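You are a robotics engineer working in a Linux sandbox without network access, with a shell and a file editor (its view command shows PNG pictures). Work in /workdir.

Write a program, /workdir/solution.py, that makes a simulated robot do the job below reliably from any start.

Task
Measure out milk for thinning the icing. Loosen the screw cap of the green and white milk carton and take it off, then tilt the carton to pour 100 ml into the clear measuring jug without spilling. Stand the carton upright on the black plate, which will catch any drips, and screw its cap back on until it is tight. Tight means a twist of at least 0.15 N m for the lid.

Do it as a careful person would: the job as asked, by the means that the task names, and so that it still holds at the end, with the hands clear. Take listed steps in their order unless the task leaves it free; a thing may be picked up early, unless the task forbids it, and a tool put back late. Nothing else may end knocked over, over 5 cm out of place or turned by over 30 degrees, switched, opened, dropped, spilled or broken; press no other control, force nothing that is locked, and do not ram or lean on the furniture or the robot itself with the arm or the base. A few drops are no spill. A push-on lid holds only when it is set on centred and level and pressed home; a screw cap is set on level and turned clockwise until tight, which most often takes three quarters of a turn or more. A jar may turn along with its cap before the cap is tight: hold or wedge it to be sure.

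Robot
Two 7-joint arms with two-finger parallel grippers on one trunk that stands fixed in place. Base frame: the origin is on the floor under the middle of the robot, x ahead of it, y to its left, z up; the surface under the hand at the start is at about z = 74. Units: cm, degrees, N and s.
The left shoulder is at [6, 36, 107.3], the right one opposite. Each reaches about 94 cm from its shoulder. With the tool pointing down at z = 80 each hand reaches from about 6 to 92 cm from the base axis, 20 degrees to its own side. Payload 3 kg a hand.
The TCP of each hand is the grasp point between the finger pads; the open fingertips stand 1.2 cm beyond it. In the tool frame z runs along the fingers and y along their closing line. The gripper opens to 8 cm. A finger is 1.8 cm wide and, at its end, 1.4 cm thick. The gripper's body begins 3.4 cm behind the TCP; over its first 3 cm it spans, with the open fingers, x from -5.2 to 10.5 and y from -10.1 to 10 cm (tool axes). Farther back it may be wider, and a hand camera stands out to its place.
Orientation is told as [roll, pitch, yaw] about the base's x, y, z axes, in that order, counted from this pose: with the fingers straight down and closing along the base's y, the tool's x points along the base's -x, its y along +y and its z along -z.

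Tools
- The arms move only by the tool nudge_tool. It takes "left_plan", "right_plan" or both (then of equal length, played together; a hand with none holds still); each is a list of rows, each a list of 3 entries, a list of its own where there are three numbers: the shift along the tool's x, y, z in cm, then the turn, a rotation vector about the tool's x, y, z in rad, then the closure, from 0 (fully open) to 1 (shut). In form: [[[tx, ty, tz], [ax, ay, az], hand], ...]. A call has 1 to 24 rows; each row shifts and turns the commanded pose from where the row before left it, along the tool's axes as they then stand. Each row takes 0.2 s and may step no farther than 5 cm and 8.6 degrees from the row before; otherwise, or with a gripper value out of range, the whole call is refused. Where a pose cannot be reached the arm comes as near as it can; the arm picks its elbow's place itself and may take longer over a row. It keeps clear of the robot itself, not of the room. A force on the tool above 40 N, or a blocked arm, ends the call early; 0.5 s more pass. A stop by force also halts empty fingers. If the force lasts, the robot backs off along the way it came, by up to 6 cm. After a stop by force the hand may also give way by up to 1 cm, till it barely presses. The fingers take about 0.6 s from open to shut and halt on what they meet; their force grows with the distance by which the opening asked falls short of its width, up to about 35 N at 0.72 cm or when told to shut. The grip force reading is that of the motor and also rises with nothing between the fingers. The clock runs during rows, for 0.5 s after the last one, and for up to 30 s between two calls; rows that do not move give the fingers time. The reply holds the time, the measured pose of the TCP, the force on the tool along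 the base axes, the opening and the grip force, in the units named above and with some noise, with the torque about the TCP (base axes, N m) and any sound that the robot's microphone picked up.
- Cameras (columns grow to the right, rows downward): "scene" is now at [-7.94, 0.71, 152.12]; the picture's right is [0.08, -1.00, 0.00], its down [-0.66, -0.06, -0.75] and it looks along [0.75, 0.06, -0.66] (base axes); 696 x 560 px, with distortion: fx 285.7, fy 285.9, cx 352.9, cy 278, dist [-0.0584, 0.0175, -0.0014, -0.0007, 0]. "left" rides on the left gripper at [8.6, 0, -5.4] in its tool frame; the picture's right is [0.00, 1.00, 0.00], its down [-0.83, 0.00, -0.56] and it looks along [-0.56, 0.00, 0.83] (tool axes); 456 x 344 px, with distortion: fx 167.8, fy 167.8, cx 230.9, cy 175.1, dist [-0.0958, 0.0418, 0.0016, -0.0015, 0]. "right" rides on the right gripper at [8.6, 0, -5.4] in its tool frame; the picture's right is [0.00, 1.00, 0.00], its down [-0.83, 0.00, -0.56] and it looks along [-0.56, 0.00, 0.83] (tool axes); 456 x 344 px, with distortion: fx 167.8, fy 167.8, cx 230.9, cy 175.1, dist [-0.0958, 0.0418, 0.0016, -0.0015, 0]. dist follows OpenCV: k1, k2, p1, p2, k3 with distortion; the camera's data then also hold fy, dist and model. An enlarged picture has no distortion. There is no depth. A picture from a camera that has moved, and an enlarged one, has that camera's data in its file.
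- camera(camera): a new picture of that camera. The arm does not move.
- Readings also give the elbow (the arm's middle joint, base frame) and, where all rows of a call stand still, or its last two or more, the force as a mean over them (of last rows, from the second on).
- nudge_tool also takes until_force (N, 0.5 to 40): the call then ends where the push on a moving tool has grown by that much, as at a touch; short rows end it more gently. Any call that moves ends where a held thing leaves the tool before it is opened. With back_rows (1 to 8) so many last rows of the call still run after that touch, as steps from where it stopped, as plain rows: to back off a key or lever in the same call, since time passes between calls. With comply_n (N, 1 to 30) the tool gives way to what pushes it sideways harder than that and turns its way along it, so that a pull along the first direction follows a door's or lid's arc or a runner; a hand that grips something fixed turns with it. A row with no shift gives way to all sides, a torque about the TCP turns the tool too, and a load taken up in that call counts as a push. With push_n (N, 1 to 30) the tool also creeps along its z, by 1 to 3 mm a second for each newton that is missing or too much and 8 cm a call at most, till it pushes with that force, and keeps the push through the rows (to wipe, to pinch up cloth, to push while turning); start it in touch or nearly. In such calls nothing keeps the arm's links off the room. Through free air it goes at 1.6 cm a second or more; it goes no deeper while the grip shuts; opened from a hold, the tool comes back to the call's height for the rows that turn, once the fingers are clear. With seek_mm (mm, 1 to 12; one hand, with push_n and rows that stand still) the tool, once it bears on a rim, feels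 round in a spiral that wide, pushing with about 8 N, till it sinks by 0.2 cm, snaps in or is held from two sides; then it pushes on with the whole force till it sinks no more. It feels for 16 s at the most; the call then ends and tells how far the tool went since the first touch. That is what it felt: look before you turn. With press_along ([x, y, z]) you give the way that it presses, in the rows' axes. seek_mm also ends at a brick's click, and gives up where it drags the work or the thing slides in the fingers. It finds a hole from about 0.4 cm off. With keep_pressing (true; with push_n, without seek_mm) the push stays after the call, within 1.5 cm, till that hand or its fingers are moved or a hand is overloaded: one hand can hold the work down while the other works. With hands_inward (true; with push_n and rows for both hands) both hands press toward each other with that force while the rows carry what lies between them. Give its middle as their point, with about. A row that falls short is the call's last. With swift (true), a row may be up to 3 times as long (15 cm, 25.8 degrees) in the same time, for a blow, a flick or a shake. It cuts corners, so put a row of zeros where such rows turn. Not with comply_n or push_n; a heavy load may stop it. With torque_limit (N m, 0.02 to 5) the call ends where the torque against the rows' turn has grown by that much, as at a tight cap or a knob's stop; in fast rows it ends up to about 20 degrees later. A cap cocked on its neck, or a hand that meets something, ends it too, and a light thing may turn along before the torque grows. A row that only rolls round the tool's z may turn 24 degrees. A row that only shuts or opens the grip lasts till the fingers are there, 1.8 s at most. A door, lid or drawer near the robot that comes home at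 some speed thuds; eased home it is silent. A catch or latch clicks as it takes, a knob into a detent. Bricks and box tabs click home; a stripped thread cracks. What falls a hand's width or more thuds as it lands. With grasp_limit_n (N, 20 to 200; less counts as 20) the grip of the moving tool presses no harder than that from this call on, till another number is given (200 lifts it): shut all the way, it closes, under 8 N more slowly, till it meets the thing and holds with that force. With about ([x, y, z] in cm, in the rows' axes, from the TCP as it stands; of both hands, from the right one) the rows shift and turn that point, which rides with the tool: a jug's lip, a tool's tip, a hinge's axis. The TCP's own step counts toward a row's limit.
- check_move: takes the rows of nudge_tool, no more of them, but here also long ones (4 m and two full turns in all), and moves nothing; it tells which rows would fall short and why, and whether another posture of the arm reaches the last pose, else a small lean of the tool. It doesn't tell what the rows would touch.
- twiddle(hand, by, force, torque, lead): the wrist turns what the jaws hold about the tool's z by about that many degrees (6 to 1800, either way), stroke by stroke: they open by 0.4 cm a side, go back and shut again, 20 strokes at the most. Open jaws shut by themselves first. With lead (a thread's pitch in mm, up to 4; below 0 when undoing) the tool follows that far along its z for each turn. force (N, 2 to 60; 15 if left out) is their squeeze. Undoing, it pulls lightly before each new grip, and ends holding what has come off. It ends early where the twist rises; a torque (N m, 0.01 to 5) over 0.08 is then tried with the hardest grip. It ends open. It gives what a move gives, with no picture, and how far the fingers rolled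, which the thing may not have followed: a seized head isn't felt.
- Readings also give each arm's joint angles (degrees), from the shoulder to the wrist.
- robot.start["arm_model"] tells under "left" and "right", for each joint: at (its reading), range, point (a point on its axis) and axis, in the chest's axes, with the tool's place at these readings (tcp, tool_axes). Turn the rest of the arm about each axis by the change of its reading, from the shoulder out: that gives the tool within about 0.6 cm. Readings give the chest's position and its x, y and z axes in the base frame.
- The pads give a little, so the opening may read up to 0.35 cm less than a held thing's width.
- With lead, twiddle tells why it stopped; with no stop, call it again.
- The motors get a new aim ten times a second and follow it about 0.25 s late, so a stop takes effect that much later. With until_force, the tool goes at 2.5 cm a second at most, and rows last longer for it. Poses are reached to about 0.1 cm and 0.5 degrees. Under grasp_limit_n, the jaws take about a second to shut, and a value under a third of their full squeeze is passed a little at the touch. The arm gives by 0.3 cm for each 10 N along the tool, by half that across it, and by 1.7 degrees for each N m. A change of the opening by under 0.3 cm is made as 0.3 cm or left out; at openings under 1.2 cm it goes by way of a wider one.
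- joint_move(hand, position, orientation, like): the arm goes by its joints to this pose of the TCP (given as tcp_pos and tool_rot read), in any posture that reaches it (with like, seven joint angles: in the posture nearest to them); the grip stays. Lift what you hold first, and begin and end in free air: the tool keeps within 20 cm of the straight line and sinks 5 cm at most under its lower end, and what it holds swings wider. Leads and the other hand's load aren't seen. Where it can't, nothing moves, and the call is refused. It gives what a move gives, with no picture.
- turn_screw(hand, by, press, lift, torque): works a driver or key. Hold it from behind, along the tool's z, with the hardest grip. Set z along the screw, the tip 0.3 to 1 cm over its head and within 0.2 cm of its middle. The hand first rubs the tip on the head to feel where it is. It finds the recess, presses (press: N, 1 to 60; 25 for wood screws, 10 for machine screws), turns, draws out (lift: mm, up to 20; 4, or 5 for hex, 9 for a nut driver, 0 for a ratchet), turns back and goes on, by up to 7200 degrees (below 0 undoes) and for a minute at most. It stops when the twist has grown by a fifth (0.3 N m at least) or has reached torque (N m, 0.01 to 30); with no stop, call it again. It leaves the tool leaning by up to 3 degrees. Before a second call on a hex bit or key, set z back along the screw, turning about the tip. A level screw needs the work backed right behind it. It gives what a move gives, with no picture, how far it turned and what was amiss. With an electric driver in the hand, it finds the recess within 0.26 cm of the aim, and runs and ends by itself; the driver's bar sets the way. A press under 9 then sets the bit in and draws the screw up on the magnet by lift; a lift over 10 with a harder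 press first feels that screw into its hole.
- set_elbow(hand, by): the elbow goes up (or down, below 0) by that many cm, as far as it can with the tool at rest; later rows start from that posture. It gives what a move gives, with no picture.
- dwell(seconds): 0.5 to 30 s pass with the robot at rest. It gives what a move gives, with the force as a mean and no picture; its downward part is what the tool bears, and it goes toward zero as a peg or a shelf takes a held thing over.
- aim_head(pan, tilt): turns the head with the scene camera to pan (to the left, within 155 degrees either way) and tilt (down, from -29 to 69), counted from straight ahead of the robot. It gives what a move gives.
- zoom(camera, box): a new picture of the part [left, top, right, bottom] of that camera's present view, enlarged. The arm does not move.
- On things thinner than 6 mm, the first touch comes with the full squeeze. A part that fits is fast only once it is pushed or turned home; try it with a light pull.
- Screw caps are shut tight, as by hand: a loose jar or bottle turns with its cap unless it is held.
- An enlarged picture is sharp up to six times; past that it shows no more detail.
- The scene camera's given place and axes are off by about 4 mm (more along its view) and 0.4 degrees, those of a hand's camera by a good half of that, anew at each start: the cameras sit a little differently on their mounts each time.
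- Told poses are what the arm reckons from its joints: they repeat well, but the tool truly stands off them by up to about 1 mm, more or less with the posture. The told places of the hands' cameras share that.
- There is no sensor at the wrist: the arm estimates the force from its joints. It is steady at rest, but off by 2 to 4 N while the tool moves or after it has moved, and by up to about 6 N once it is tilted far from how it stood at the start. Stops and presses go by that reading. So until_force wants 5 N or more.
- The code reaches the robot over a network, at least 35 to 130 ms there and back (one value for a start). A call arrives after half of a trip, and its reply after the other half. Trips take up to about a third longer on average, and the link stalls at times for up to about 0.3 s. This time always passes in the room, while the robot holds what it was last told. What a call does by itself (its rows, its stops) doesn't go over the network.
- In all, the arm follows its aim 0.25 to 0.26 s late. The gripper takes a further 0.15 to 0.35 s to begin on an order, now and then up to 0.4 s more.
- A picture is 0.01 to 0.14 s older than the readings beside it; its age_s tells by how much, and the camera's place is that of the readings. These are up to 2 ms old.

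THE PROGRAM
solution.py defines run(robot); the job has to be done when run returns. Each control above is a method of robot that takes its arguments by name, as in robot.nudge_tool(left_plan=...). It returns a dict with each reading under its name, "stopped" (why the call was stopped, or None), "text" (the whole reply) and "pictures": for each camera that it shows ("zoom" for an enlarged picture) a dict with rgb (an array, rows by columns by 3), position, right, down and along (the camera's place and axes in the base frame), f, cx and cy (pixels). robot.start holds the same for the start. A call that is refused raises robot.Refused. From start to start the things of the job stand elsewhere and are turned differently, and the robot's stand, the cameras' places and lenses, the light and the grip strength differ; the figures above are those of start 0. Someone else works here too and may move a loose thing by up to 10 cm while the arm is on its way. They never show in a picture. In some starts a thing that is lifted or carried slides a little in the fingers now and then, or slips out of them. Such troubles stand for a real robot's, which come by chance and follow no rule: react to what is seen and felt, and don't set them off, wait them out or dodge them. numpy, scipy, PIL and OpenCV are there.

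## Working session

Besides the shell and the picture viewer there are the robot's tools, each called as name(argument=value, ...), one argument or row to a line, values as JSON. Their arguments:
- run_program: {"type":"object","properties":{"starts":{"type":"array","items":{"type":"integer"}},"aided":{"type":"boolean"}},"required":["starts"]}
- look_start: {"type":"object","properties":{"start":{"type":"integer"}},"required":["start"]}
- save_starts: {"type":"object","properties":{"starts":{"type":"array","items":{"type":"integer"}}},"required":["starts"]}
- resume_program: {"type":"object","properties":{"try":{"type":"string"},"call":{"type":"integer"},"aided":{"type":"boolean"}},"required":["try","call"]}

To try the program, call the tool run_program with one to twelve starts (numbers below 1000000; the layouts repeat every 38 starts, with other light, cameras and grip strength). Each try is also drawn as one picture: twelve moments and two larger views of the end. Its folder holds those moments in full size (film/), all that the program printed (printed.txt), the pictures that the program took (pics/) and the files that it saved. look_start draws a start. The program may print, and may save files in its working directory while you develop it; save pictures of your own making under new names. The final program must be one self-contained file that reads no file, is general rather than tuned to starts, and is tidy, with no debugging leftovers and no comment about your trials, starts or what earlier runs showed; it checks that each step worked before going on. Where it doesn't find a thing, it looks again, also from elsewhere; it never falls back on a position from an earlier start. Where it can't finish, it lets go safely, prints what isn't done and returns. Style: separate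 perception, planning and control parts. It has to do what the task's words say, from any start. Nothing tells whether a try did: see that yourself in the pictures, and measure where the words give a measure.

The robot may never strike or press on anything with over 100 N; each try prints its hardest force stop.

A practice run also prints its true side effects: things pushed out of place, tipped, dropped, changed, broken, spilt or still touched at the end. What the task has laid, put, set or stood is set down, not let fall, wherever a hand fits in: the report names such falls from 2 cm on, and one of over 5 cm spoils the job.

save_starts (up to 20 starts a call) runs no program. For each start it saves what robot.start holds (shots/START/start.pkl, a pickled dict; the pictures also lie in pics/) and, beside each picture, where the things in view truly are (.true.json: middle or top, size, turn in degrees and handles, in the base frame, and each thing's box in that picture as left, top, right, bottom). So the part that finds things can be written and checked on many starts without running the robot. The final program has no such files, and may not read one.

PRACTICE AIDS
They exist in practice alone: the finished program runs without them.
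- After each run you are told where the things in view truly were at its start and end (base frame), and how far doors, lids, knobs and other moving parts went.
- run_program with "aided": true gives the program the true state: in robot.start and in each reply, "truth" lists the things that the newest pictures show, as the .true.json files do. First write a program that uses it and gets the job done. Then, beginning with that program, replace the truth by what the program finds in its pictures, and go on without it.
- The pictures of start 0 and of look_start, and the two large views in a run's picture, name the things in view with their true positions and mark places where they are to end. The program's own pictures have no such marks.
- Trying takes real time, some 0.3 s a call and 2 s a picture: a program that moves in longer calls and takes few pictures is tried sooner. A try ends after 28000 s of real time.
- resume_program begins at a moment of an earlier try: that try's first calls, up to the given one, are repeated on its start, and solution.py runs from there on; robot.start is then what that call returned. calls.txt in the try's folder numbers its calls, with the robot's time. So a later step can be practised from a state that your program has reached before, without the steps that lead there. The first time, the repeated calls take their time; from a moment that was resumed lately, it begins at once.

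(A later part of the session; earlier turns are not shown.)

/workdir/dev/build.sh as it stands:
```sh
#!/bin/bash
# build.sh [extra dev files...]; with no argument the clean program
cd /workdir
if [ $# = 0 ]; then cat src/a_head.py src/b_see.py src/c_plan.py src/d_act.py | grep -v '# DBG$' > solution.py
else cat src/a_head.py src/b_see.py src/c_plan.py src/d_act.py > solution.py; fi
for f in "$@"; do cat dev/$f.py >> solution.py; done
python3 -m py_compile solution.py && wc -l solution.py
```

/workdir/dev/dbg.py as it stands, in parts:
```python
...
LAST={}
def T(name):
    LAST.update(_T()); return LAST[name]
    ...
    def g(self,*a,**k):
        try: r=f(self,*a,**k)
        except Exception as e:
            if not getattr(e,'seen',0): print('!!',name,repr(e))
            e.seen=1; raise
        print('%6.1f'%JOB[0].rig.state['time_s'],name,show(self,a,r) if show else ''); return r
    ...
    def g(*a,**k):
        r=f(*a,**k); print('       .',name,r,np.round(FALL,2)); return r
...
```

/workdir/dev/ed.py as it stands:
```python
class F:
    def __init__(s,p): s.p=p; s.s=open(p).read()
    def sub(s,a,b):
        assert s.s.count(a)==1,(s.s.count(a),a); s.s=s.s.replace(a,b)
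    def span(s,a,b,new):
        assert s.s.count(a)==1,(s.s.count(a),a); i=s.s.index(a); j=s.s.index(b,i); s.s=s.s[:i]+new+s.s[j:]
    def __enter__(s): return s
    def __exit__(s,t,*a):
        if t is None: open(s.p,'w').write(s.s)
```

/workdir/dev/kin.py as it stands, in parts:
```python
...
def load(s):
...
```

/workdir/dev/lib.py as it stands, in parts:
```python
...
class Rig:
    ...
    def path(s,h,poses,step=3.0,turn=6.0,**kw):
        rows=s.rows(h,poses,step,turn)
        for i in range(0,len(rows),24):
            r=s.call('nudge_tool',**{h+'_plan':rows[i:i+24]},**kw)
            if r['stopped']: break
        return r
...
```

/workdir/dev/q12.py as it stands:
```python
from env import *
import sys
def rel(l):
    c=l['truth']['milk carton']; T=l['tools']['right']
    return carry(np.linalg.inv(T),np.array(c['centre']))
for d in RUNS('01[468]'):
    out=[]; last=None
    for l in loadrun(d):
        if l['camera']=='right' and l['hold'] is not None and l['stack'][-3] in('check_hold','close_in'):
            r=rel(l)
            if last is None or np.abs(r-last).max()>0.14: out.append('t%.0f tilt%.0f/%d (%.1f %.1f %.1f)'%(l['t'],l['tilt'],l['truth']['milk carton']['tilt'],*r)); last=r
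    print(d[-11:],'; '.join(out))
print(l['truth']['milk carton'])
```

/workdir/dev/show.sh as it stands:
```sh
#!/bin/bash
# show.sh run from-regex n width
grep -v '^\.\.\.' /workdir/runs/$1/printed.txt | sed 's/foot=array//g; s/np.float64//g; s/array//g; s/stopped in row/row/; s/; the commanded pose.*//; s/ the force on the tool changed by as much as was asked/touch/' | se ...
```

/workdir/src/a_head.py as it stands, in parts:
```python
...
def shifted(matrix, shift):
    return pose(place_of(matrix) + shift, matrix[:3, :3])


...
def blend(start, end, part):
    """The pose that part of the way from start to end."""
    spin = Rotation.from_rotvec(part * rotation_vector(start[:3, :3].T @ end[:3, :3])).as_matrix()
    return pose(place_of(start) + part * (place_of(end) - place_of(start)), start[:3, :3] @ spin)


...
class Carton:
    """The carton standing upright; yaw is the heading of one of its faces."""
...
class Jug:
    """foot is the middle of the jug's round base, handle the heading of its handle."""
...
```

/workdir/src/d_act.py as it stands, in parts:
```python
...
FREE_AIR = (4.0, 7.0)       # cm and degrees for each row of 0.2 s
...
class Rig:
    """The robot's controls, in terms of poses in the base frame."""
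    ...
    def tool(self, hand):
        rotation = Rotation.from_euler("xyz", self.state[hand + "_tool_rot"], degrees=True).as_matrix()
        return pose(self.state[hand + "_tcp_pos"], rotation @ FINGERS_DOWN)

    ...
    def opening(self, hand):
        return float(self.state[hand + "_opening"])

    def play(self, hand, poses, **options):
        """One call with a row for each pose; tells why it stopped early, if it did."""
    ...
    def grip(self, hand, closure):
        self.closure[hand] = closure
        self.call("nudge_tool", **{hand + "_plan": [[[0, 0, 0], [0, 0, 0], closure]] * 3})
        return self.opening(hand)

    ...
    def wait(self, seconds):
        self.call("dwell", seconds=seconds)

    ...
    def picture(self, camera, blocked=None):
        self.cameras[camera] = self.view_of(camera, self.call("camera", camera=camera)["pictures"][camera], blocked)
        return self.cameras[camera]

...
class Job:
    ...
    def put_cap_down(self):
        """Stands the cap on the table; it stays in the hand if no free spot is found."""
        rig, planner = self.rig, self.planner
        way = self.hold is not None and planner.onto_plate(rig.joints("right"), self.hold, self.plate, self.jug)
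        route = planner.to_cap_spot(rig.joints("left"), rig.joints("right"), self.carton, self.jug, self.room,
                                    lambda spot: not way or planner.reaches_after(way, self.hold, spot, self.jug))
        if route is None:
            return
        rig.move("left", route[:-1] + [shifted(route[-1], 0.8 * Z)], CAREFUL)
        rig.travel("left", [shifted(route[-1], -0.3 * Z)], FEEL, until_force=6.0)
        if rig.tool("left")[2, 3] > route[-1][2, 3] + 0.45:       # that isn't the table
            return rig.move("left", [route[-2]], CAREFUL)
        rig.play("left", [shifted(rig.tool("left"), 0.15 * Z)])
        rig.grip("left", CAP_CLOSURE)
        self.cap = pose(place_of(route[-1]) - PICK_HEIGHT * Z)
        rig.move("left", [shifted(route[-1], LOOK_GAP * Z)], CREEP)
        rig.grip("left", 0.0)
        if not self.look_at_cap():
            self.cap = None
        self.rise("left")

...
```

```bash
cd /workdir/dev; sed -i "s/RUNS('01\[468\]')/RUNS(sys.argv[1])/; s/>0.14/>0.3/; \$d" q12.py; python3 q12.py '02[23]' | cut -c1-330; grep -h 'check_hold' ../runs/02[23]*/printed.txt | grep -o 'change [0-9.]*' | awk '{print int($2*20)/20}' | sort | uniq -c; grep -h 'fit_face' ../runs/02[23]*/printed.txt | sed 's/.*\] \[//; s/.*None \[/N/' | awk '{print substr($1,1,3)}' | sort | uniq -c | tr '\n' ' '
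```

```text
22_start100 t31 tilt0/0 (3.2 0.0 0.1)
22_start101 t32 tilt0/0 (3.2 -0.0 -0.1)
022_start78 t31 tilt0/0 (3.1 0.0 0.0); t214 tilt0/2 (-1.6 -0.0 0.2); t255 tilt0/0 (3.2 0.1 0.0)
022_start79 t32 tilt0/0 (-8.6 -0.1 0.2); t73 tilt0/0 (3.1 -0.0 -0.0)
022_start80 t31 tilt0/0 (3.2 0.0 0.1)
022_start83 t33 tilt0/0 (3.2 0.0 0.1)
022_start86 t28 tilt0/0 (-8.7 0.1 0.0); t35 tilt0/1 (-9.2 -0.0 -0.0); t65 tilt0/0 (3.2 0.0 0.0)
022_start91 t31 tilt0/0 (3.1 0.1 -0.0)
022_start94 t32 tilt0/0 (3.2 -0.1 -0.0)
022_start95 t32 tilt0/0 (3.0 0.0 -0.1)
022_start96 t36 tilt0/0 (3.2 0.1 0.1)
022_start99 t36 tilt0/0 (3.2 0.1 0.0)
23_start102 t30 tilt0/0 (3.2 0.0 0.0)
23_start103 t30 tilt0/0 (3.1 -0.0 0.1)
23_start104 t31 tilt0/0 (3.2 0.1 0.0)
23_start105 t33 tilt0/0 (3.2 0.0 0.1)
23_start106 t38 tilt0/0 (3.1 0.0 -0.0)
23_start107 t32 tilt0/0 (3.2 0.0 0.0)
23_start108 t34 tilt0/0 (3.2 -0.1 -0.0)
23_start109 t31 tilt0/0 (3.2 -0.0 -0.0)
23_start110 t33 tilt0/0 (3.2 0.0 0.1)
23_start111 t32 tilt0/0 (3.2 -0.0 0.1)
23_start112 t33 tilt0/0 (3.2 0.1 0.0)
23_start113 t32 tilt0/0 (3.2 -0.0 0.0)
    243 0
    412 0.05
     11 0.1
      5 0.65
      3 0.8      15 0.9      10 1.      60 1.0       6 1.1 
```

```bash
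cd /workdir/dev; python3 q12.py '01[46]' | cut -c1-260; ls ../runs | tr '\n' ' ' | cut -c1-1500; grep -l 'left the tool' ../runs/*/printed.txt
```

```text
/014_start5 t30 tilt0/0 (3.1 0.0 0.4); t322 tilt0/0 (3.2 -0.0 0.7)
/014_start9 t31 tilt0/0 (3.1 0.0 0.5); t117 tilt0/0 (-0.2 0.0 0.3); t145 tilt0/0 (3.2 0.1 0.4); t192 tilt71/72 (2.8 0.0 0.4); t326 tilt0/0 (3.3 0.0 0.3)
016_start11 t30 tilt0/0 (3.1 -0.0 0.6)
016_start12 t30 tilt0/0 (3.1 0.0 0.3)
016_start13 t30 tilt0/0 (3.3 0.0 0.6); t332 tilt0/0 (3.2 0.0 0.3)
016_start14 t30 tilt0/0 (3.1 0.0 0.6); t279 tilt0/0 (3.2 -0.0 0.2)
016_start16 t31 tilt0/0 (3.1 -0.0 0.4)
016_start17 t30 tilt0/0 (3.1 -0.0 0.4)
016_start19 t33 tilt0/0 (3.1 -0.1 0.4)
016_start21 t31 tilt0/0 (3.1 0.0 0.4)
016_start22 t30 tilt0/0 (3.1 -0.0 0.3); t122 tilt0/6 (-1.7 -0.2 0.0); t160 tilt0/0 (3.1 -0.0 0.5); t196 tilt63/63 (2.8 -0.0 0.8); t340 tilt0/8 (2.1 -0.0 1.0); t363 tilt0/0 (3.2 -0.1 0.3)
/016_start4 t32 tilt0/0 (3.1 0.0 0.4)
/016_start6 t30 tilt0/0 (3.1 0.0 0.4); t262 tilt0/3 (2.5 0.0 0.5); t283 tilt0/0 (3.2 0.1 0.6)
/016_start8 t30 tilt0/0 (3.1 0.1 0.3)
003_start0 004_start0 005_start0 006_start0 007_start0 008_start0 009_start0 010_start0 011_start0 012_start5 013_start0 013_start1 013_start10 013_start15 013_start18 013_start2 013_start20 013_start29 013_start3 013_start33 013_start7 013_start9 014_start5 014_start9 015_start38 015_start39 015_start40 015_start41 015_start42 015_start44 015_start45 015_start46 015_start48 015_start49 015_start50 015_start51 016_start11 016_start12 016_start13 016_start14 016_start16 016_start17 016_start19 016_start21 016_start22 016_start4 016_start6 016_start8 017_start14 018_start76 018_start77 018_start78 018_start79 018_start80 018_start81 018_start82 018_start83 018_start84 018_start86 018_start91 018_start93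 019_start80 020_start80 021_start79 022_start100 022_start101 022_start78 022_start79 022_start80 022_start83 022_start86 022_start91 022_start94 022_start95 022_start96 022_start99 023_start102 023_start103 023_start104 023_start105 023_start106 023_start107 023_start108 023_start109 023_start110 023_start111 023_start112 023_start113 
../runs/013_start3/printed.txt
../runs/013_start9/printed.txt
```

```bash
cd /workdir; for r in 013_start3 013_start9; do n=$(grep -n 'left the tool' runs/$r/printed.txt | head -1 | cut -d: -f1); sed -n "$((n-4)),$((n+6))p" runs/$r/printed.txt | cut -c1-260; echo; done; ls runs/013_start9
```

```text
    nudge_tool 22.0 right [62.15, -20.41, 94.35] q [  88   36  -62  139 -145   55   14] F [1.9, 0.9, -1.2] M [0.01, -0.23, -0.01] o 8.01 
    nudge_tool 25.1 right [67.7, -20.57, 94.3] q [  79   41  -59  129 -148   51   16] F [0.8, 0.2, -1.2] M [-0.15, -0.24, -0.31] o 8.01 
    nudge_tool 26.4 right [67.7, -20.58, 94.31] q [  79   41  -59  129 -148   51   16] F [0.74, 0.06, -1.18] M [-0.15, -0.22, -0.33] o 6.75 
  26.4 grasp_carton Carton(foot=array([ 68.1, -20.6,  74. ]), yaw=np.float64(-2.0)) h-2 20.3 -> True 6.75 TRUE milk [68.1, -20.6] y178 t0 z[74.0, 97.3]
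    nudge_tool 28.7 right [66.04, -18.01, 98.8] q [  88   35  -66  130 -139   46    5] F [1.1, 0.2, -0.7] M [0.01, -0.27, -0.15] o 1.74 ['stopped in row 5 (right hand): the held thing left the tool; the commanded pose is now the measured one']
!! check_hold Slipped()
    nudge_tool 30.6 right [66.04, -18.04, 98.78] q [  88   35  -66  130 -139   46    5] F [1.35, -0.22, -0.76] M [0.09, -0.21, 0.0] o 7.95 
    nudge_tool 32.5 right [57.1, -17.08, 98.8] q [ 109   26  -76  146 -133   53   -1] F [1.9, -0.2, -0.6] M [-0.05, -0.12, -0.13] o 7.95 
    nudge_tool 34.3 right [57.08, -17.05, 114.0] q [ 141   34 -118  141 -134   30  -11] F [1.1, 0.5, -1.3] M [0.15, -0.27, -0.22] o 7.95 
  34.3 shift_carton 
    nudge_tool 36.2 right [57.07, -17.09, 122.04] q [ 142   39 -126  135 -132   17  -16] F [1.9, 0.2, -2.4] M [0.04, -0.24, -0.25] o 7.95 

 217.4 meter_out 112.3 ml at 82.9
    nudge_tool 221.7 right [62.68, -25.66, 87.18] q [  56   35  -30  134 -123   68   12] F [-1.3, -3.7, -9.9] M [-0.05, 0.21, 0.5] o 6.84 
    nudge_tool 223.5 right [63.01, -24.53, 87.04] q [  58   36  -31  132 -121   66   -4] F [-0.9, -1.7, -10.8] M [-0.11, 0.18, 0.32] o 6.84 
    nudge_tool 224.7 right [64.16, -21.78, 86.96] q [  58   37  -30  128 -118   66   -7] F [-1.1, -1.6, -10.2] M [-0.11, 0.04, 0.31] o 6.84 
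    nudge_tool 227.5 left [58.69, 1.11, 114.29] q [ 70   5 -47 112  55  57 -93] F [-0.7, 0.1, 1.3] M [0.02, -0.04, 0.0] o 0.0 ['heard: thud', 'stopped in row 10 (left hand): the held thing left the tool; the commanded pose is now the measured one']
!! look_at_plate Trouble('the left arm did not get through: stopped in row 10 (left hand): the held thing left the tool; the commanded pose is now the measured one')
Not done: stand the carton on the plate, screw the cap on tight (the left arm did not get through: stopped in row 10 (left hand): the held thing left the tool; the commanded pose is now the measured one)
....................................................................................................................................................................................................................................................................
END ['stand the carton on the plate', 'screw the cap on tight'] 112 ml at 82.9 227.5

calls.txt
film
film.png
log.pkl
pics
printed.txt
solution.py
```

```bash
cd /workdir; python3 - <<'EOF'
import sys; sys.path.insert(0,'dev')
from ed import F
with F('src/d_act.py') as f:
    f.sub('''rig.play("left", [shifted(rig.tool("left"), 0.15 * Z)])''','''rig.play("left", [shifted(rig.tool("left"), 0.4 * Z)])''')
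EOF
ls shots | tr '\n' ' '; python3 - <<'EOF'
import json,glob
out={}
for n in range(38):
    fs=glob.glob('/workdir/shots/%d/pics/*scene*.true.json'%n)+glob.glob('/workdir/shots/%d/*scene*.true.json'%n)
    if not fs: continue
    d=json.load(open(fs[0])); d=d if isinstance(d,list) else d.get('things',d)
    c=[t for t in d if t['name']=='milk carton']
    if c: out[n]=c[0]['centre'][:2]
print(out)
EOF
```

```text
0 1 10 11 12 13 14 15 16 17 18 19 2 20 21 22 23 24 25 26 27 28 29 3 30 31 32 33 34 35 36 37 4 5 6 7 8 9 {0: [56.0, -3.6], 1: [52.7, -22.9], 2: [56.6, -0.8], 3: [68.1, -20.6], 4: [61.5, -15.3], 5: [57.2, -7.0], 6: [56.1, -10.5], 7: [64.9, -1.9], 8: [63.9, -13.9], 9: [60.0, -0.3], 10: [71.2, -15.4], 11: [73.4, -9.5], 12: [60.5, -1.8], 13: [53.3, 15.3], 14: [54.1, -2.2], 15: [69.8, -13.8], 16: [54.4, -2.3], 17: [50.9, -6.5], 18: [72.0, -17.7], 19: [66.3, -6.5], 20: [62.6, -6.4], 21: [50.4, -2.8], 22: [70.1, 5.7], 23: [63.8, -9.2], 24: [54.4, 4.9], 25: [70.5, 13.9], 26: [52.9, 8.4], 27: [63.2, 1.1], 28: [51.0, -5.7], 29: [62.8, -5.4], 30: [55.6, -19.7], 31: [63.3, 8.5], 32: [58.1, -10.2], 33: [57.6, -5.9], 34: [63.6, -0.4], 35: [60.3, -3.8], 36: [52.0, -4.5], 37: [61.3, 2.6]}
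```

```bash
cd /workdir; cat > dev/faults.py <<'EOF'

# ===== recovery rehearsal layer =====
LAYOUT={0:[56.0,-3.6],1:[52.7,-22.9],2:[56.6,-0.8],3:[68.1,-20.6],4:[61.5,-15.3],5:[57.2,-7.0],6:[56.1,-10.5],7:[64.9,-1.9],8:[63.9,-13.9],9:[60.0,-0.3],10:[71.2,-15.4],11:[73.4,-9.5],12:[60.5,-1.8],13:[53.3,15.3],14:[54.1,-2.2],15:[69.8,-13.8],16:[54.4,-2.3],17:[50.9,-6.5],18:[72.0,-17.7],19:[66.3,-6.5],20:[62.6,-6.4],21:[50.4,-2.8],22:[70.1,5.7],23:[63.8,-9.2],24:[54.4,4.9],25:[70.5,13.9],26:[52.9,8.4],27:[63.2,1.1],28:[51.0,-5.7],29:[62.8,-5.4],30:[55.6,-19.7],31:[63.3,8.5],32:[58.1,-10.2],33:[57.6,-5.9],34:[63.6,-0.4],35:[60.3,-3.8],36:[52.0,-4.5],37:[61.3,2.6]}
FAULTS={0:'drop_out',1:'drop_back',5:'cap_moved',8:'carton_moved',11:'jug_moved',12:'jug_late',13:'carton_far',14:'drop_neck',16:'drop_out2'}
STATE={}
def fault():
    if 'f' not in STATE:
        c=T('milk carton')['centre'][:2]
        STATE['f']=FAULTS.get(min(LAYOUT,key=lambda n:np.linalg.norm(np.subtract(LAYOUT[n],c)))); print('FAULT',STATE['f'])
    return STATE['f']
def once(name):
    if fault()==name and not STATE.get('done'):
        STATE['done']=1; print('FAULT now',name); return True
def drop(rig):
    rig.grip('left',0.0); rig.wait(1.0); rig.grip('left',1.0)
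    rig.picture('scene'); print('FAULT lid',LAST.get('lid'))
def _after(cls,name,g):
    f=getattr(cls,name)
    def h(self,*a,**k):
        r=f(self,*a,**k); g(self,r); return r
    setattr(cls,name,h)
def _sv(s,r):
    if once('carton_moved'): s.carton=Carton(s.carton.foot+(-5,7,0),s.carton.yaw+15)
    if once('carton_far'): s.carton=Carton(s.carton.foot+(3,-22,0),s.carton.yaw+15)
_after(Job,'survey',_sv)
def _pc(s,r):
    if s.cap is not None and once('cap_moved'): s.cap=shifted(s.cap,(-3,-8,0))
    if once('jug_moved'): s.jug=Jug(s.jug.foot+(6,-7,0),s.jug.handle+20)
_after(Job,'put_cap_down',_pc)
def _lj(s,r):
    if once('jug_late'): r.foot=r.foot+(2,7,0)
_after(Job,'look_at_jug',_lj)
_move=Rig.move
def move(self,hand,route,pace=FREE_AIR):
    st=[f.name for f in traceback.extract_stack()]
    if hand=='left' and self.opening('left')<3:
        if 'put_cap_down' in st and (once('drop_out') or once('drop_out2')):
            _move(self,hand,[blend(self.tool('left'),route[len(route)-2],0.5 if fault()=='drop_out' else 0.2)],pace); drop(self); route=route[-2:]
        elif 'find_neck' in st and once('drop_back'):
            _move(self,hand,[blend(self.tool('left'),route[-1],0.3)],pace); drop(self)
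        elif 'find_neck' in st and once('drop_neck'):
            _move(self,hand,route,pace); drop(self); return
    return _move(self,hand,route,pace)
Rig.move=move
EOF
dev/build.sh dbg faults
```

```text
2134 solution.py
```

run_program(
  starts=[9,22,82,114,115,119,122,125,126,127,128,130],
  aided=true,
)

```text
start 9: the program ran to its end; ended at 374 s after 231 calls; force stops 0; side effects: none; picture: runs/024_start9/film.png
truly, at the start (base frame, cm): milk carton middle [60.0, -0.3, 85.6], turned 152.0 degrees; measuring jug middle [57.5, -44.2, 81.2], turned 8.0 degrees; side plate middle [73.6, 20.0, 75.0], turned -6.0 degrees; lid middle [60.0, -0.3, 97.1], turned 152.0 degrees; teaspoon middle [63.0, 33.5, 74.7], turned -180.0 degrees; teaspoon middle [61.2, 37.1, 74.7], turned 178.0 degrees
truly, at the end (base frame, cm): milk carton middle [73.6, 20.2, 86.3], turned -169.0 degrees; measuring jug middle [57.5, -44.2, 81.2], turned 8.0 degrees; side plate middle [73.7, 20.0, 75.0], turned -6.0 degrees; lid middle [73.6, 20.2, 97.7], turned 172.0 degrees; teaspoon middle [63.0, 33.5, 74.7], turned -180.0 degrees; teaspoon middle [61.2, 37.1, 74.7], turned 178.0 degrees
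 65   28  -20   92 -119   40  -42] F [-0.6, -2.1, -1.8] M [0.02, 0.17, 0.28] o 8.0 
 373.7 look_at_carton True Carton(foot=array([73.79, 20.36, 74.6 ]), yaw=11.62524992325828) TRUE milk [73.6, 20.2] y-169 t0 z[74.6, 97.9]
 373.7 look_at_plate Plate(foot=array([73.4 , 19.71, 74.  ])) same True TRUE side [73.7, 20.0] y-6 t0 z[74.0, 76.0]
 373.7 stands_on_plate True
DONE
                                                                                                                                                                                                                                                                                                                                                                                                                                                                                                                                                                                                                                                                                                                                                                                                                                                                                                                                                                                                                                                                                                                                                                                                                                                                                                                                                                                                                                                                                                                                                                                                                                                                                                                                                                                                                                                                                                                                                                                                                                                                                                             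                                                                       .
END [] 98 ml at 81.9 373.7

start 22: the program ran to its end; ended at 396 s after 247 calls; force stops 0; side effects: none; picture: runs/024_start22/film.png
truly, at the start (base frame, cm): milk carton middle [70.1, 5.7, 85.6], turned -3.0 degrees; measuring jug middle [57.5, -33.0, 81.2], turned 169.0 degrees; side plate middle [65.3, 24.4, 75.0], turned -90.0 degrees; lid middle [70.1, 5.7, 97.1], turned -3.0 degrees
truly, at the end (base frame, cm): milk carton middle [65.8, 24.5, 86.3], turned 2.0 degrees; measuring jug middle [57.5, -33.0, 81.2], turned 169.0 degrees; side plate middle [65.4, 24.4, 75.0], turned -91.0 degrees; lid middle [65.8, 24.5, 97.7], turned -32.0 degrees; teaspoon middle [63.0, 38.5, 74.7], turned -180.0 degrees; teaspoon middle [61.2, 42.1, 74.7], turned 178.0 degrees
 70   30  -13   90 -102   59  -56] F [0.6, 4.2, -0.9] M [-0.03, -0.24, -0.59] o 7.96 
 395.9 look_at_carton True Carton(foot=array([65.74, 24.51, 74.6 ]), yaw=1.829391964243766) TRUE milk [65.8, 24.5] y2 t0 z[74.6, 97.9]
 395.9 look_at_plate Plate(foot=array([65.49, 24.66, 74.  ])) same True TRUE side [65.4, 24.4] y-91 t0 z[74.0, 76.0]
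 395.9 stands_on_plate True
DONE
                                                                                                                                                                                                                                                                                                                                                                                                                                                                                                                                                                                                                                                                                                                                                                                                                                                                                                                                                                                                                                                                                                                                                                                                                                                                                                                                                                                                                                                                                                                                                                                                                                                                                                                                                                                                                                                                                                                                                                                                                                                                                                                                                                                    .
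END [] 97 ml at 83.3 395.9

start 82: the program ran to its end; ended at 492 s after 315 calls; force stops 0; side effects: none; picture: runs/024_start82/film.png
truly, at the start (base frame, cm): milk carton middle [56.1, -10.5, 85.6], turned -66.0 degrees; measuring jug middle [62.5, -32.8, 81.2], turned 27.0 degrees; side plate middle [60.2, 14.7, 75.0], turned -93.0 degrees; lid middle [56.1, -10.5, 97.1], turned -66.0 degrees
truly, at the end (base frame, cm): milk carton middle [60.7, 14.7, 86.3], turned -1.0 degrees; measuring jug middle [62.5, -32.8, 81.2], turned 27.0 degrees; side plate middle [60.2, 14.7, 75.0], turned -93.0 degrees; lid middle [60.7, 14.7, 97.7], turned -106.0 degrees; teaspoon middle [58.7, 28.6, 74.7], turned 179.0 degrees; teaspoon middle [56.2, 32.1, 74.7], turned 178.0 degrees; teaspoon middle [58.4, 35.7, 74.7], turned 176.0 degrees
] q [105  19 -49 113 -99  57 -47] F [-1.6, 0.2, -0.8] M [-0.07, -0.3, 0.12] o 8.02 
 491.5 look_at_carton True Carton(foot=array([60.77, 14.77, 74.6 ]), yaw=89.06720149016328) TRUE milk [60.7, 14.7] y-1 t0 z[74.6, 97.9]
 491.5 look_at_plate Plate(foot=array([60.52, 14.72, 74.  ])) same True TRUE side [60.2, 14.7] y-93 t0 z[74.0, 76.0]
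 491.5 stands_on_plate True
DONE
                                                                                                                                                                                                                                                                                                                                                                                                                                                                                                                                                                                                                                                                                                                                                                                                                                                                                                                                                                                                                                                                                                                                                                                                                                                                                                                                                                                                                                                                                                                                                                                                                                                                                                                                                                                                                                                                                                                                                                                                                                                                                                                                                                                    .
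END [] 100 ml at 82.0 491.5

start 114: the program ran to its end; ended at 382 s after 261 calls; force stops 0; side effects: none; picture: runs/024_start114/film.png
truly, at the start (base frame, cm): milk carton middle [56.0, -3.6, 85.6], turned 13.0 degrees; measuring jug middle [60.8, -22.4, 81.2], turned -93.0 degrees; side plate middle [57.7, 18.1, 75.0], turned -179.0 degrees; lid middle [56.0, -3.6, 97.1], turned 13.0 degrees; teaspoon middle [58.0, 33.5, 74.7], turned -180.0 degrees; teaspoon middle [56.2, 37.1, 74.7], turned 178.0 degrees
truly, at the end (base frame, cm): milk carton middle [63.8, 3.1, 85.6], turned 17.0 degrees; measuring jug middle [60.8, -22.4, 81.2], turned -93.0 degrees; side plate middle [57.7, 18.1, 75.0], turned -179.0 degrees; lid middle [53.0, 14.0, 75.4], turned -59.0 degrees
o 7.99 
    nudge_tool 379.6 right [54.35, 0.63, 82.81] q [  68   40  -19  129 -140   73    2] F [3.1, 0.2, 4.5] M [0.07, 0.8, 0.11] o 7.99 
    nudge_tool 382.2 right [54.34, 0.66, 114.04] q [  66   -6  -23  135 -140   49  -32] F [2.8, 0.7, 3.5] M [-0.22, 0.61, -0.03] o 7.99 
 382.2 shift_carton 
 382.2 let_go 
                                                                                                                                                                                                                                                                                                                                                                                                                                                                                                                                                                                                                                                                                                                                                                                                                                                                                                                                                                                                                                                                                                                                                                                                                                                                                                    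                                                                                                                                                                                                                                                                                                                                                                                                                                                                                                                                                                                                                                                                                                                                                                                                                                                                                .
END ['stand the carton on the plate', 'screw the cap on tight'] 95 ml at 81.9 382.2

start 115: the program ran to its end; ended at 466 s after 335 calls; force stops 0; side effects: milk/cap on the floor; picture: runs/024_start115/film.png
truly, at the start (base frame, cm): milk carton middle [52.7, -22.9, 85.6], turned 0.0 degrees; measuring jug middle [64.1, -35.2, 81.2], turned 94.0 degrees; side plate middle [59.4, 13.7, 75.0], turned 6.0 degrees; lid middle [52.7, -22.9, 97.1], turned 0.0 degrees
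truly, at the end (base frame, cm): milk carton middle [59.5, 13.6, 86.3], turned 89.0 degrees; measuring jug middle [64.1, -35.2, 81.2], turned 94.0 degrees; side plate middle [59.4, 13.7, 75.0], turned 6.0 degrees
[50.24, -29.43, 120.0] q [ 11 -41  -6 157 133  33  37] F [0.3, 0.5, -1.3] M [-0.31, -0.2, 0.01] o 7.95 
    joint_move 466.3 right [50.24, -29.55, 120.04] q [ 19 -26 -10 128  -2  69 -18] F [0.5, -0.1, -0.7] M [-0.07, 0.15, 0.11] o 7.95 
!! pick_cap Trouble('the cap lies out of reach')
Not done: screw the cap on tight (the cap lies out of reach)
                                                                                                                                                                                                                                                                                                                                                                                                                                                                                                                                                                                                                                                                                                                                                                                                                                                                                                                                                                                                                                                                                                                                                                                                                                                                                                                                                                                                                                                                                                                                                                                                                                                                                                                                                                                                                                                                                                             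                                                                                                                                                                                                                                                                       .
END ['screw the cap on tight'] 97 ml at 85.5 466.3

start 119: the program ran to its end; ended at 456 s after 291 calls; force stops 0; side effects: none; picture: runs/024_start119/film.png
truly, at the start (base frame, cm): milk carton middle [57.2, -7.0, 85.6], turned -156.0 degrees; measuring jug middle [53.8, -32.1, 81.2], turned 167.0 degrees; side plate middle [64.0, 19.0, 75.0], turned 90.0 degrees; lid middle [57.2, -7.0, 97.1], turned -156.0 degrees; teaspoon middle [58.0, 33.5, 74.7], turned -180.0 degrees
truly, at the end (base frame, cm): milk carton middle [64.0, 19.5, 86.3], turned -91.0 degrees; measuring jug middle [53.8, -32.1, 81.2], turned 167.0 degrees; side plate middle [64.0, 19.0, 75.0], turned 90.0 degrees; lid middle [64.0, 19.5, 97.7], turned -172.0 degrees; teaspoon middle [58.0, 33.5, 74.7], turned -180.0 degrees; teaspoon middle [56.2, 37.1, 74.7], turned 178.0 degrees; teaspoon middle [58.4, 40.7, 74.7], turned 176.0 degrees
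] q [ 89  26 -34 101 -98  56 -51] F [0.2, -3.3, 2.8] M [-0.29, 0.2, 0.01] o 7.94 
 455.2 look_at_carton True Carton(foot=array([64.01, 19.36, 74.6 ]), yaw=-0.49036210763524135) TRUE milk [64.0, 19.5] y-91 t0 z[74.6, 97.9]
 455.2 look_at_plate Plate(foot=array([63.93, 19.44, 74.  ])) same True TRUE side [64.0, 19.0] y90 t0 z[74.0, 76.0]
 455.2 stands_on_plate True
DONE
                                                                                                                                                                                                                                                                                                                                                                                                                                                                                                                                                                                                                                                                                                                                                                                                                                                                                                                                                                                                                                                                                                                                                                                                                                                                                                                                                                                                                                                                                                                                                                                                                                                                                                                                                                                                                                                                                                                                                                                                                                                                                                             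                                                                       .
END [] 95 ml at 87.4 455.2

start 122: the program ran to its end; ended at 452 s after 285 calls; force stops 0; side effects: none; picture: runs/024_start122/film.png
truly, at the start (base frame, cm): milk carton middle [63.9, -13.9, 85.6], turned -137.0 degrees; measuring jug middle [69.3, -29.8, 81.2], turned -85.0 degrees; side plate middle [54.7, 9.5, 75.0], turned -109.0 degrees; lid middle [63.9, -13.9, 97.1], turned -137.0 degrees
truly, at the end (base frame, cm): milk carton middle [55.0, 9.5, 86.3], turned -90.0 degrees; measuring jug middle [69.3, -29.8, 81.2], turned -84.0 degrees; side plate middle [54.8, 9.5, 75.0], turned -109.0 degrees; lid middle [55.0, 9.5, 97.7], turned 80.0 degrees; teaspoon middle [58.0, 28.5, 74.7], turned -180.0 degrees; teaspoon middle [56.2, 32.1, 74.7], turned 178.0 degrees; lid middle [56.0, 50.5, 80.6], turned 90.0 degrees; teaspoon middle [58.4, 35.7, 74.7], turned 176.0 degrees
83,  9.37, 74.6 ]), yaw=-0.10879402436807156) TRUE milk [55.0, 9.5] y-90 t0 z[74.6, 97.9]
    nudge_tool 451.3 left [57.12, 26.23, 117.66] q [  9  -8  -1 112   7  75 -91] F [-3.3, -0.6, -0.4] M [0.13, -0.4, 0.14] o 7.96 
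 451.3 look_at_plate Plate(foot=array([54.61,  9.6 , 74.  ])) same True TRUE side [54.8, 9.5] y-109 t0 z[74.0, 76.0]
 451.3 stands_on_plate True
DONE
                                                                                                                                                                                                                                                                                                                                                                                                                                                                                                                                                                                                                                                                                                                                                                                                                                                                                                                                                                                                                                                                                                                                                                                                                                                                                                                                                                                                                                                                                                                                                                                                                                                                                                                                                                                                                                                                                                                                                                                                                                                                                                                                                                                    .
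END [] 98 ml at 82.7 451.3

start 125: the program ran to its end; ended at 431 s after 291 calls; force stops 0; side effects: none; picture: runs/024_start125/film.png
truly, at the start (base frame, cm): milk carton middle [73.4, -9.5, 85.6], turned 97.0 degrees; measuring jug middle [76.3, -30.7, 81.2], turned 97.0 degrees; side plate middle [63.2, 11.4, 75.0], turned 7.0 degrees; lid middle [73.4, -9.5, 97.1], turned 97.0 degrees
truly, at the end (base frame, cm): milk carton middle [63.3, 11.5, 86.3], turned 86.0 degrees; measuring jug middle [76.3, -30.7, 81.2], turned 97.0 degrees; side plate middle [63.2, 11.4, 75.0], turned 6.0 degrees; lid middle [63.3, 11.5, 97.7], turned 41.0 degrees
  97   17  -44  114 -101   59  -48] F [6.5, -1.0, -3.2] M [-0.09, -0.52, 0.28] o 7.96 
 430.8 look_at_carton True Carton(foot=array([63.31, 11.57, 74.6 ]), yaw=85.17897062424592) TRUE milk [63.3, 11.5] y86 t0 z[74.6, 97.9]
 430.8 look_at_plate Plate(foot=array([62.96, 11.59, 74.  ])) same True TRUE side [63.2, 11.4] y6 t0 z[74.0, 76.0]
 430.8 stands_on_plate True
DONE
                                                                                                                                                                                                                                                                                                                                                                                                                                                                                                                                                                                                                                                                                                                                                                                                                                                                                                                                                                                                                                                                                                                                                                                                                                                                                                                                                                         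                                                                                                                                                                                                                                                                                                                                                                                                                                                                                                                                                                                                                                                                                                                                                                                                           .
END [] 97 ml at 85.2 430.8

start 126: the program ran to its end; ended at 132 s after 59 calls; force stops 0; side effects: milk is still touched; picture: runs/024_start126/film.png
truly, at the start (base frame, cm): milk carton middle [60.5, -1.8, 85.6], turned -38.0 degrees; measuring jug middle [69.6, -33.4, 81.2], turned -112.0 degrees; side plate middle [76.5, 18.2, 75.0], turned -91.0 degrees; lid middle [60.5, -1.8, 97.1], turned -39.0 degrees
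truly, at the end (base frame, cm): milk carton middle [60.7, -1.9, 85.7], turned -38.0 degrees; measuring jug middle [69.6, -33.4, 81.2], turned -112.0 degrees; side plate middle [76.5, 18.2, 75.0], turned -91.0 degrees; wiping cloth middle [84.2, -1.3, 74.1], its own corners [[92.6, -10.2, 74.2], [93.1, 6.7, 74.2], [76.3, 7.4, 74.1], [75.8, -9.5, 74.1]], 100% lying open; lid middle [52.8, 29.0, 74.5], turned 130.0 degrees; baking case of sugar pearls middle [91.2, -16.7, 75.5], turned 90.0 degrees; baking case of rainbow sprinkles middle [87.4, -24.7, 75.5], turned 90.0 degrees; teaspoon middle [63.0, 33.5, 74.7], turned -180.0 degrees; teaspoon middle [61.2, 37.1, 74.7], turned 178.0 degrees; portion cup of gold sugar shapes middle [98.4, -18.3, 75.5], turned 90.0 degrees; pan of teal food paint middle [98.4, 15.0, 74.7], turned 78.0 degrees; portion cup of black sugar middle [94.7, -26.7, 75.5], turned 90.0 degrees; portion cup of pink sugar crystals middle [97.5, -22.8, 75.5], turned 90.0 degrees; teaspoon middle [63.4, 40.7, 74.7], turned 176.0 degrees
^^
  File "solution.py", line 2110, in h
    r=f(self,*a,**k); g(self,r); return r
                      ~^^^^^^^^
  File "solution.py", line 2121, in _lj
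    if once('jug_late'): r.foot=r.foot+(2,7,0)
                                ^^^^^^
AttributeError: 'NoneType' object has no attribute 'foot'

                                                                                                                                                                                                                                                                                                                                                                                                                                                                                                                                                                                                                                                                                                                                                                                                                                                                                                                                                                                                                                                                                                                                                                                                                                                                                                                                                                                                                                                                                                                                                                                                                                                                                                                                                                                                                                                                                                                                                                                                                                                                                                                                                                                    .
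END ['pour 100 ml', 'stand the carton on the plate', 'screw the cap on tight'] 0 ml at 45.0 132.4

start 127: the program ran to its end; ended at 378 s after 249 calls; force stops 0; side effects: none; picture: runs/024_start127/film.png
truly, at the start (base frame, cm): milk carton middle [53.3, 15.3, 85.6], turned 111.0 degrees; measuring jug middle [61.3, -30.6, 81.2], turned -158.0 degrees; side plate middle [69.0, 19.0, 75.0], turned 90.0 degrees; lid middle [53.3, 15.3, 97.1], turned 111.0 degrees
truly, at the end (base frame, cm): milk carton middle [69.6, 19.3, 86.3], turned 87.0 degrees; measuring jug middle [61.3, -30.6, 81.2], turned -158.0 degrees; side plate middle [69.0, 19.0, 75.0], turned 90.0 degrees; lid middle [69.6, 19.3, 97.7], turned 110.0 degrees; teaspoon middle [63.0, 33.5, 74.7], turned 180.0 degrees; teaspoon middle [61.2, 37.1, 74.7], turned 178.0 degrees; teaspoon middle [63.4, 40.7, 74.7], turned 176.0 degrees
9   30  -16   91 -101   58  -55] F [-1.1, -1.0, -3.4] M [0.07, -0.42, 0.39] o 7.94 
 378.2 look_at_carton True Carton(foot=array([69.57, 19.34, 74.6 ]), yaw=-2.613432112335347) TRUE milk [69.6, 19.3] y87 t0 z[74.6, 97.9]
 378.2 look_at_plate Plate(foot=array([69.37, 19.24, 74.  ])) same True TRUE side [69.0, 19.0] y90 t0 z[74.0, 76.0]
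 378.2 stands_on_plate True
DONE
                                                                                                                                                                                                                                                                                                                                                                                                                                                                                                                                                                                                                                                                                                                                                                                                                                                                                                                                                                                                                                                                                                                                                                                                                                                                                                                                                                                                                                                                                                                                                                                                                                                                                                                                                                                                                                                                                                                                                                                                                                                                                                                                                                                    .
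END [] 100 ml at 82.3 378.2

start 128: the program ran to its end; ended at 483 s after 298 calls; force stops 0; side effects: none; picture: runs/024_start128/film.png
truly, at the start (base frame, cm): milk carton middle [54.1, -2.2, 85.6], turned -4.0 degrees; measuring jug middle [59.5, -35.8, 81.2], turned -144.0 degrees; side plate middle [63.2, 24.4, 75.0], turned 85.0 degrees; lid middle [54.1, -2.2, 97.1], turned -4.0 degrees
truly, at the end (base frame, cm): milk carton middle [63.0, 24.0, 86.3], turned 5.0 degrees; measuring jug middle [59.5, -35.8, 81.2], turned -144.0 degrees; side plate middle [63.2, 24.4, 75.0], turned 84.0 degrees; lid middle [63.0, 24.0, 98.0], turned -172.0 degrees; teaspoon middle [63.0, 38.5, 74.7], turned -180.0 degrees; teaspoon middle [61.2, 42.1, 74.7], turned 178.0 degrees
-35  69 -94  47 -31] F [1.03, 3.2, -1.59] M [-0.11, 0.1, -0.05] o 7.96 
    nudge_tool 480.7 right [53.43, 23.13, 83.08] q [ 89  64 -35  87 -94  53 -25] F [2.4, 2.1, -1.1] M [0.13, 0.31, -0.03] o 7.96 
    nudge_tool 483.3 right [53.52, 23.1, 113.98] q [ 95  31 -43  97 -96  48 -50] F [1.2, 1.8, -2.0] M [-0.11, 0.02, 0.05] o 7.96 
 483.3 let_go 
                                                                                                                                                                                                                                                                                                                                                                                                                                                                                                                                                                                                                                                                                                                                                                                                                                                                                                                                                                                                                                                                                                                                                                                                                                                                    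                                                                                                                                                                                                                                                                                                                                                                                                                                                                                                                                                                                                                                                                                                                                                                                                                                                                                                                .
END ['screw the cap on tight'] 98 ml at 83.8 483.3

start 130: the program ran to its end; ended at 328 s after 242 calls; force stops 0; side effects: milk tipped; spilled 334 ml or g; spilled 29 ml, which were soaked up; something was spilt; picture: runs/024_start130/film.png
truly, at the start (base frame, cm): milk carton middle [54.4, -2.3, 85.6], turned -34.0 degrees; measuring jug middle [60.4, -19.7, 81.2], turned -91.0 degrees; side plate middle [59.2, 18.4, 75.0], turned 14.0 degrees; lid middle [54.4, -2.3, 97.1], turned -34.0 degrees
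truly, at the end (base frame, cm): milk carton middle [70.9, 3.2, 77.5], turned 27.0 degrees; measuring jug middle [60.4, -19.7, 81.2], turned -91.0 degrees; side plate middle [59.2, 18.4, 75.0], turned 14.0 degrees
 F [1.1, -0.8, 1.0] M [0.23, 0.16, 0.07] o 7.94 
 328.3 look_at_carton False Carton(foot=array([ 55.85, -38.87,  74.  ]), yaw=3.317845246791274) TRUE milk [70.9, 3.2] y27 t90 z[74.0, 81.0]
Not done: pour 100 ml, stand the carton on the plate, screw the cap on tight (the carton could not be gripped)
                                                                                                                                                                                                                                                                                                                                                                                                                                                                                                                                                                                                                                                                                                                                                                                                                                                                                                                                                                                                                                                                                                                                                                                                                                                                                                                                                                                                                                                                                                                                                                                                                                                                                                                                                                                                                                                                                                                                                           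                                                                                                                                                                                                                         .
END ['pour 100 ml', 'stand the carton on the plate', 'screw the cap on tight'] 0 ml at 45.0 328.3
```

```bash
cd /workdir; dev/show.sh 024_start130 'FAULT now' 60 230 | cut -c1-230
```

```text
FAULT now drop_out2
    nudge_tool 86.0 left [58.55, 3.74, 103.65] q [  4  16  30 106  -9  61 -37] F [0.1, -2.0, 1.3] M [0.13, -0.06, -0.02] o 2.64 
    nudge_tool 88.0 left [58.56, 3.75, 103.64] q [  4  16  30 106  -9  61 -37] F [0.1, -2.07, 1.22] M [0.13, -0.06, -0.03] o 8.0 ['heard: thud']
    nudge_tool 91.8 left [58.56, 3.75, 103.64] q [  4  16  30 106  -9  61 -37] F [0.12, -2.06, 1.24] M [0.14, -0.05, -0.03] o 0.0 
FAULT lid {'name': 'lid', 'centre': [58.5, 3.8, 74.5], 'size': [2.7, 2.7, 1.1], 'yaw': -159.0, 'tilt': 0, 'foot_top_z': [74.0, 75.1]}
    nudge_tool 95.8 left [73.62, 28.29, 103.94] q [ -15   27   26   89  -12   67 -111] F [0.2, -1.0, 1.4] M [0.19, 0.01, 0.04] o 0.0 
    nudge_tool 99.8 left [74.07, 29.06, 76.12] q [ -12   52   20   92  -24   41 -107] F [1.8, 0.4, 1.2] M [0.17, 0.27, 0.05] o 0.0 
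    nudge_tool 102.2 left [74.02, 29.02, 75.28] q [ -11   52   19   91  -24   40 -106] F [0.0, -0.5, 1.6] M [0.15, 0.06, 0.21] o 0.0 ["row 9 (left hand):touch
    nudge_tool 103.0 left [74.04, 29.02, 75.7] q [ -11   52   20   92  -24   40 -106] F [0.0, 0.5, -0.9] M [0.04, 0.06, 0.04] o 0.0 
    nudge_tool 104.8 left [74.02, 28.99, 75.66] q [ -11   52   19   92  -24   40 -106] F [0.03, 0.72, -0.13] M [0.02, 0.02, 0.02] o 4.94 
    nudge_tool 107.1 left [74.05, 28.98, 81.27] q [ -13   46   22   94  -22   44 -107] F [0.0, 1.0, 0.0] M [-0.04, 0.03, -0.09] o 4.94 
    nudge_tool 108.5 left [74.06, 28.98, 81.27] q [ -13   46   22   93  -22   45 -108] F [0.27, 0.26, -0.25] M [0.08, 0.05, -0.04] o 7.94 
 108.5 look_at_cap False (([74.  , 29.  , 74.55]), ([0., 0., 1.])) [0] TRUE lid [58.5, 3.8] y-159 t0 z[74.0, 75.1]
    nudge_tool 111.5 left [73.87, 28.94, 114.06] q [ -15   26   28   75  -12   82 -114] F [0.4, 0.3, 0.0] M [0.13, 0.01, -0.1] o 7.94 
 111.5 put_cap_down None None [0] TRUE lid [58.5, 3.8] y-159 t0 z[74.0, 75.1]
    joint_move 114.3 left [32.96, 50.05, 120.02] q [-23 -47  -3 140  -2  86 -25] F [1.9, -1.1, 1.1] M [0.2, 0.18, 0.08] o 7.94 
       . find_jug None [0.41 0.4 ]
    nudge_tool 119.4 left [56.33, -14.4, 115.9] q [ 25  41  38  51 -24  97   9] F [0.8, 1.5, 0.7] M [-0.02, 0.26, 0.13] o 7.94 
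       . find_jug Jug(([ 60.42, -18.34,  74.  ]), handle=0.0) [0.93 0.37]
 119.4 look_at_jug Jug(([ 60.42, -18.34,  74.  ]), handle=-92.0) same True [0.93 0.37] TRUE meas [60.4, -19.7] y-91 t0 z[74.0, 88.5]
 119.4 pour_with_gauge side 1 heading -20 detour 0.0
    joint_move 124.1 left [32.94, 50.03, 120.0] q [-23 -47  -3 140  -2  86 -25] F [1.2, 0.1, 0.1] M [0.27, 0.13, -0.02] o 7.94 
    nudge_tool 126.1 right [59.36, -0.08, 87.01] q [ 82  51 -35 107 -79  65 -29] F [1.4, -0.9, -11.0] M [-0.04, 0.11, -0.02] o 6.85 
 126.1 check_hold foot [-8.9 -0.   0. ] lean 1 change 0.04 tilt 0.0 TRUE milk [59.4, 0.0] y-29 t0 z[78.5, 101.8]
    nudge_tool 128.2 right [67.92, 4.61, 86.97] q [ 74  59 -36  91 -87  56 -31] F [1.1, -0.2, -8.3] M [0.15, 0.39, -0.07] o 6.85 
 128.2 check_hold foot [-9. -0.  0.] lean 1 change 0.04 tilt 0.0 TRUE milk [67.9, 4.7] y-20 t0 z[78.5, 101.8]
       . find_jug None [0.35 0.3 ]
    nudge_tool 131.8 left [49.03, 29.25, 115.72] q [ 16 -31 -17 143  37  57 -76] F [0.7, 0.6, 0.9] M [-0.15, 0.13, -0.02] o 7.94 
    nudge_tool 135.0 left [54.7, 21.93, 88.38] q [  27   16  -25  136   84   60 -145] F [1.1, -0.7, 2.5] M [0.08, 0.08, 0.11] o 7.94 
    nudge_tool 136.2 right [66.82, 1.87, 87.5] q [ 77  57 -39  98 -88  55 -28] F [2.0, 1.8, -8.7] M [0.23, 0.42, -0.27] o 6.85 
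 136.2 check_hold foot [-9. -0.  0.] lean 1 change 0.05 tilt 0.0 TRUE milk [66.8, 2.0] y-20 t0 z[78.9, 102.3]
    nudge_tool 138.1 right [66.54, 0.51, 87.64] q [ 78  55 -39 101 -90  54 -11] F [2.8, 0.2, -9.9] M [-0.06, 0.31, -0.2] o 6.85 
!! check_hold Slipped()
    nudge_tool 140.1 right [66.84, 1.74, 87.5] q [ 77  56 -38  98 -89  55 -27] F [1.5, -0.3, -10.2] M [0.1, 0.12, -0.08] o 6.85 
    nudge_tool 141.3 right [67.91, 4.52, 87.53] q [ 75  59 -37  92 -86  56 -31] F [2.2, -1.9, -8.8] M [-0.01, 0.39, 0.16] o 6.85 
    nudge_tool 143.6 left [54.78, 21.9, 113.98] q [  26  -14  -23  133   56   62 -108] F [1.2, -0.3, 0.9] M [-0.11, 0.23, -0.09] o 7.94 
    joint_move 146.3 left [33.01, 50.03, 119.94] q [-23 -47  -3 140  -2  86 -25] F [2.1, -0.2, 1.2] M [0.14, 0.11, 0.1] o 7.94 
 146.3 check_hold foot [-9. -0.  0.] lean 2 change 0.05 tilt 0.0 TRUE milk [67.9, 4.6] y-20 t0 z[78.9, 102.2]
 146.3 pour_with_gauge side 1 heading -12 detour 0.0
    nudge_tool 150.5 right [60.49, 1.54, 87.51] q [  87   50  -43  114 -107   52  -10] F [3.1, 0.6, -10.6] M [0.12, 0.43, -0.12] o 6.85 
 150.5 check_hold foot [-9. -0.  0.] lean 2 change 0.05 tilt 0.0 TRUE milk [60.5, 1.6] y-6 t0 z[78.8, 102.2]
 150.5 check_hold foot [-9. -0.  0.] lean 2 change 0.05 tilt 0.0 TRUE milk [60.5, 1.6] y-6 t0 z[78.8, 102.2]
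    nudge_tool 151.4 right [60.53, 1.44, 87.48] q [  87   50  -43  115 -108   52  -10] F [2.1, 0.2, -9.0] M [0.04, 0.66, -0.04] o 6.85 
    nudge_tool 154.0 right [60.51, 1.52, 83.74] q [  85   55  -41  112 -107   53   -8] F [2.0, 0.7, -5.6] M [0.31, 0.51, -0.1] o 6.85 ["row 7 (right hand):touch
    nudge_tool 155.6 right [60.51, 1.51, 83.73] q [  85   55  -40  112 -107   53   -8] F [1.72, 1.06, -0.05] M [0.17, 0.52, -0.27] o 7.94 
 155.6 set_down Carton(([60.5,  1.5, 74. ]), yaw=(-5.4691742577114155)) TRUE milk [70.9, 3.1] y39 t90 z[74.0, 81.0]
    nudge_tool 156.8 right [60.51, 1.5, 83.72] q [  85   55  -40  112 -107   53   -8] F [1.81, 1.8, 0.89] M [0.17, 0.53, -0.27] o 7.94 
    nudge_tool 160.1 right [51.07, 2.34, 83.74] q [  94   48  -37  123 -101   60   -8] F [-0.2, -0.9, 3.0] M [0.25, 0.78, -0.01] o 7.94 
    nudge_tool 162.7 right [51.05, 2.35, 113.9] q [ 108   -3  -52  133 -112   70  -46] F [-0.5, -1.6, -0.6] M [0.21, 0.22, 0.05] o 7.94 
 162.7 shift_carton 
 162.7 let_go 
 162.7 pour_with_gauge side 1 heading -12 detour 0.0
    joint_move 166.1 right [51.03, 2.43, 114.0] q [  76   -2  -21  133 -111   69  -45] F [0.7, 0.6, 2.5] M [0.15, 0.54, -0.05] o 7.94 
    nudge_tool 167.0 right [51.03, 2.41, 114.01] q [  76   -2  -21  133 -110   69  -45] F [0.8, -0.3, 2.0] M [0.09, 0.44, 0.05] o 7.94 
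    nudge_tool 168.3 right [51.03, 2.36, 120.01] q [  75   -7  -20  130 -109   68  -53] F [-0.1, -1.3, 2.3] M [0.05, 0.57, 0.2] o 7.94 
    joint_move 171.7 right [50.24, -29.55, 120.07] q [  7 -26   0 128   4  69 -22] F [0.5, -1.0, -0.5] M [-0.05, 0.14, 0.04] o 7.94 
    nudge_tool 175.5 left [47.89, 18.08, 121.55] q [  5 -29  12 130  19  65 -43] F [-0.7, 2.1, 1.3] M [-0.3, 0.12, 0.1] o 7.94 
    nudge_tool 176.5 right [50.22, -29.53, 120.06] q [  7 -26   0 128   3  69 -22] F [0.6, 0.2, 1.4] M [-0.1, 0.07, 0.01] o 7.94 
       . find_jug Jug(([ 60., -18.,  74.]), handle=0.0) [0.77 0.48]
 176.5 survey Carton(([ 55.84, -38.9 ,  74.  ]), yaw=93.64322663407697) Jug(([ 60.36, -18.34,  74.  ]), handle=-92.0) Plate(([59.3 , 18.24, 74.  ])) TRUE milk [70.9, 3.1] y15 t90 z[74.0, 81.0]; meas [60.4, -19.7] y-91 t0 z[74.0, 8
```

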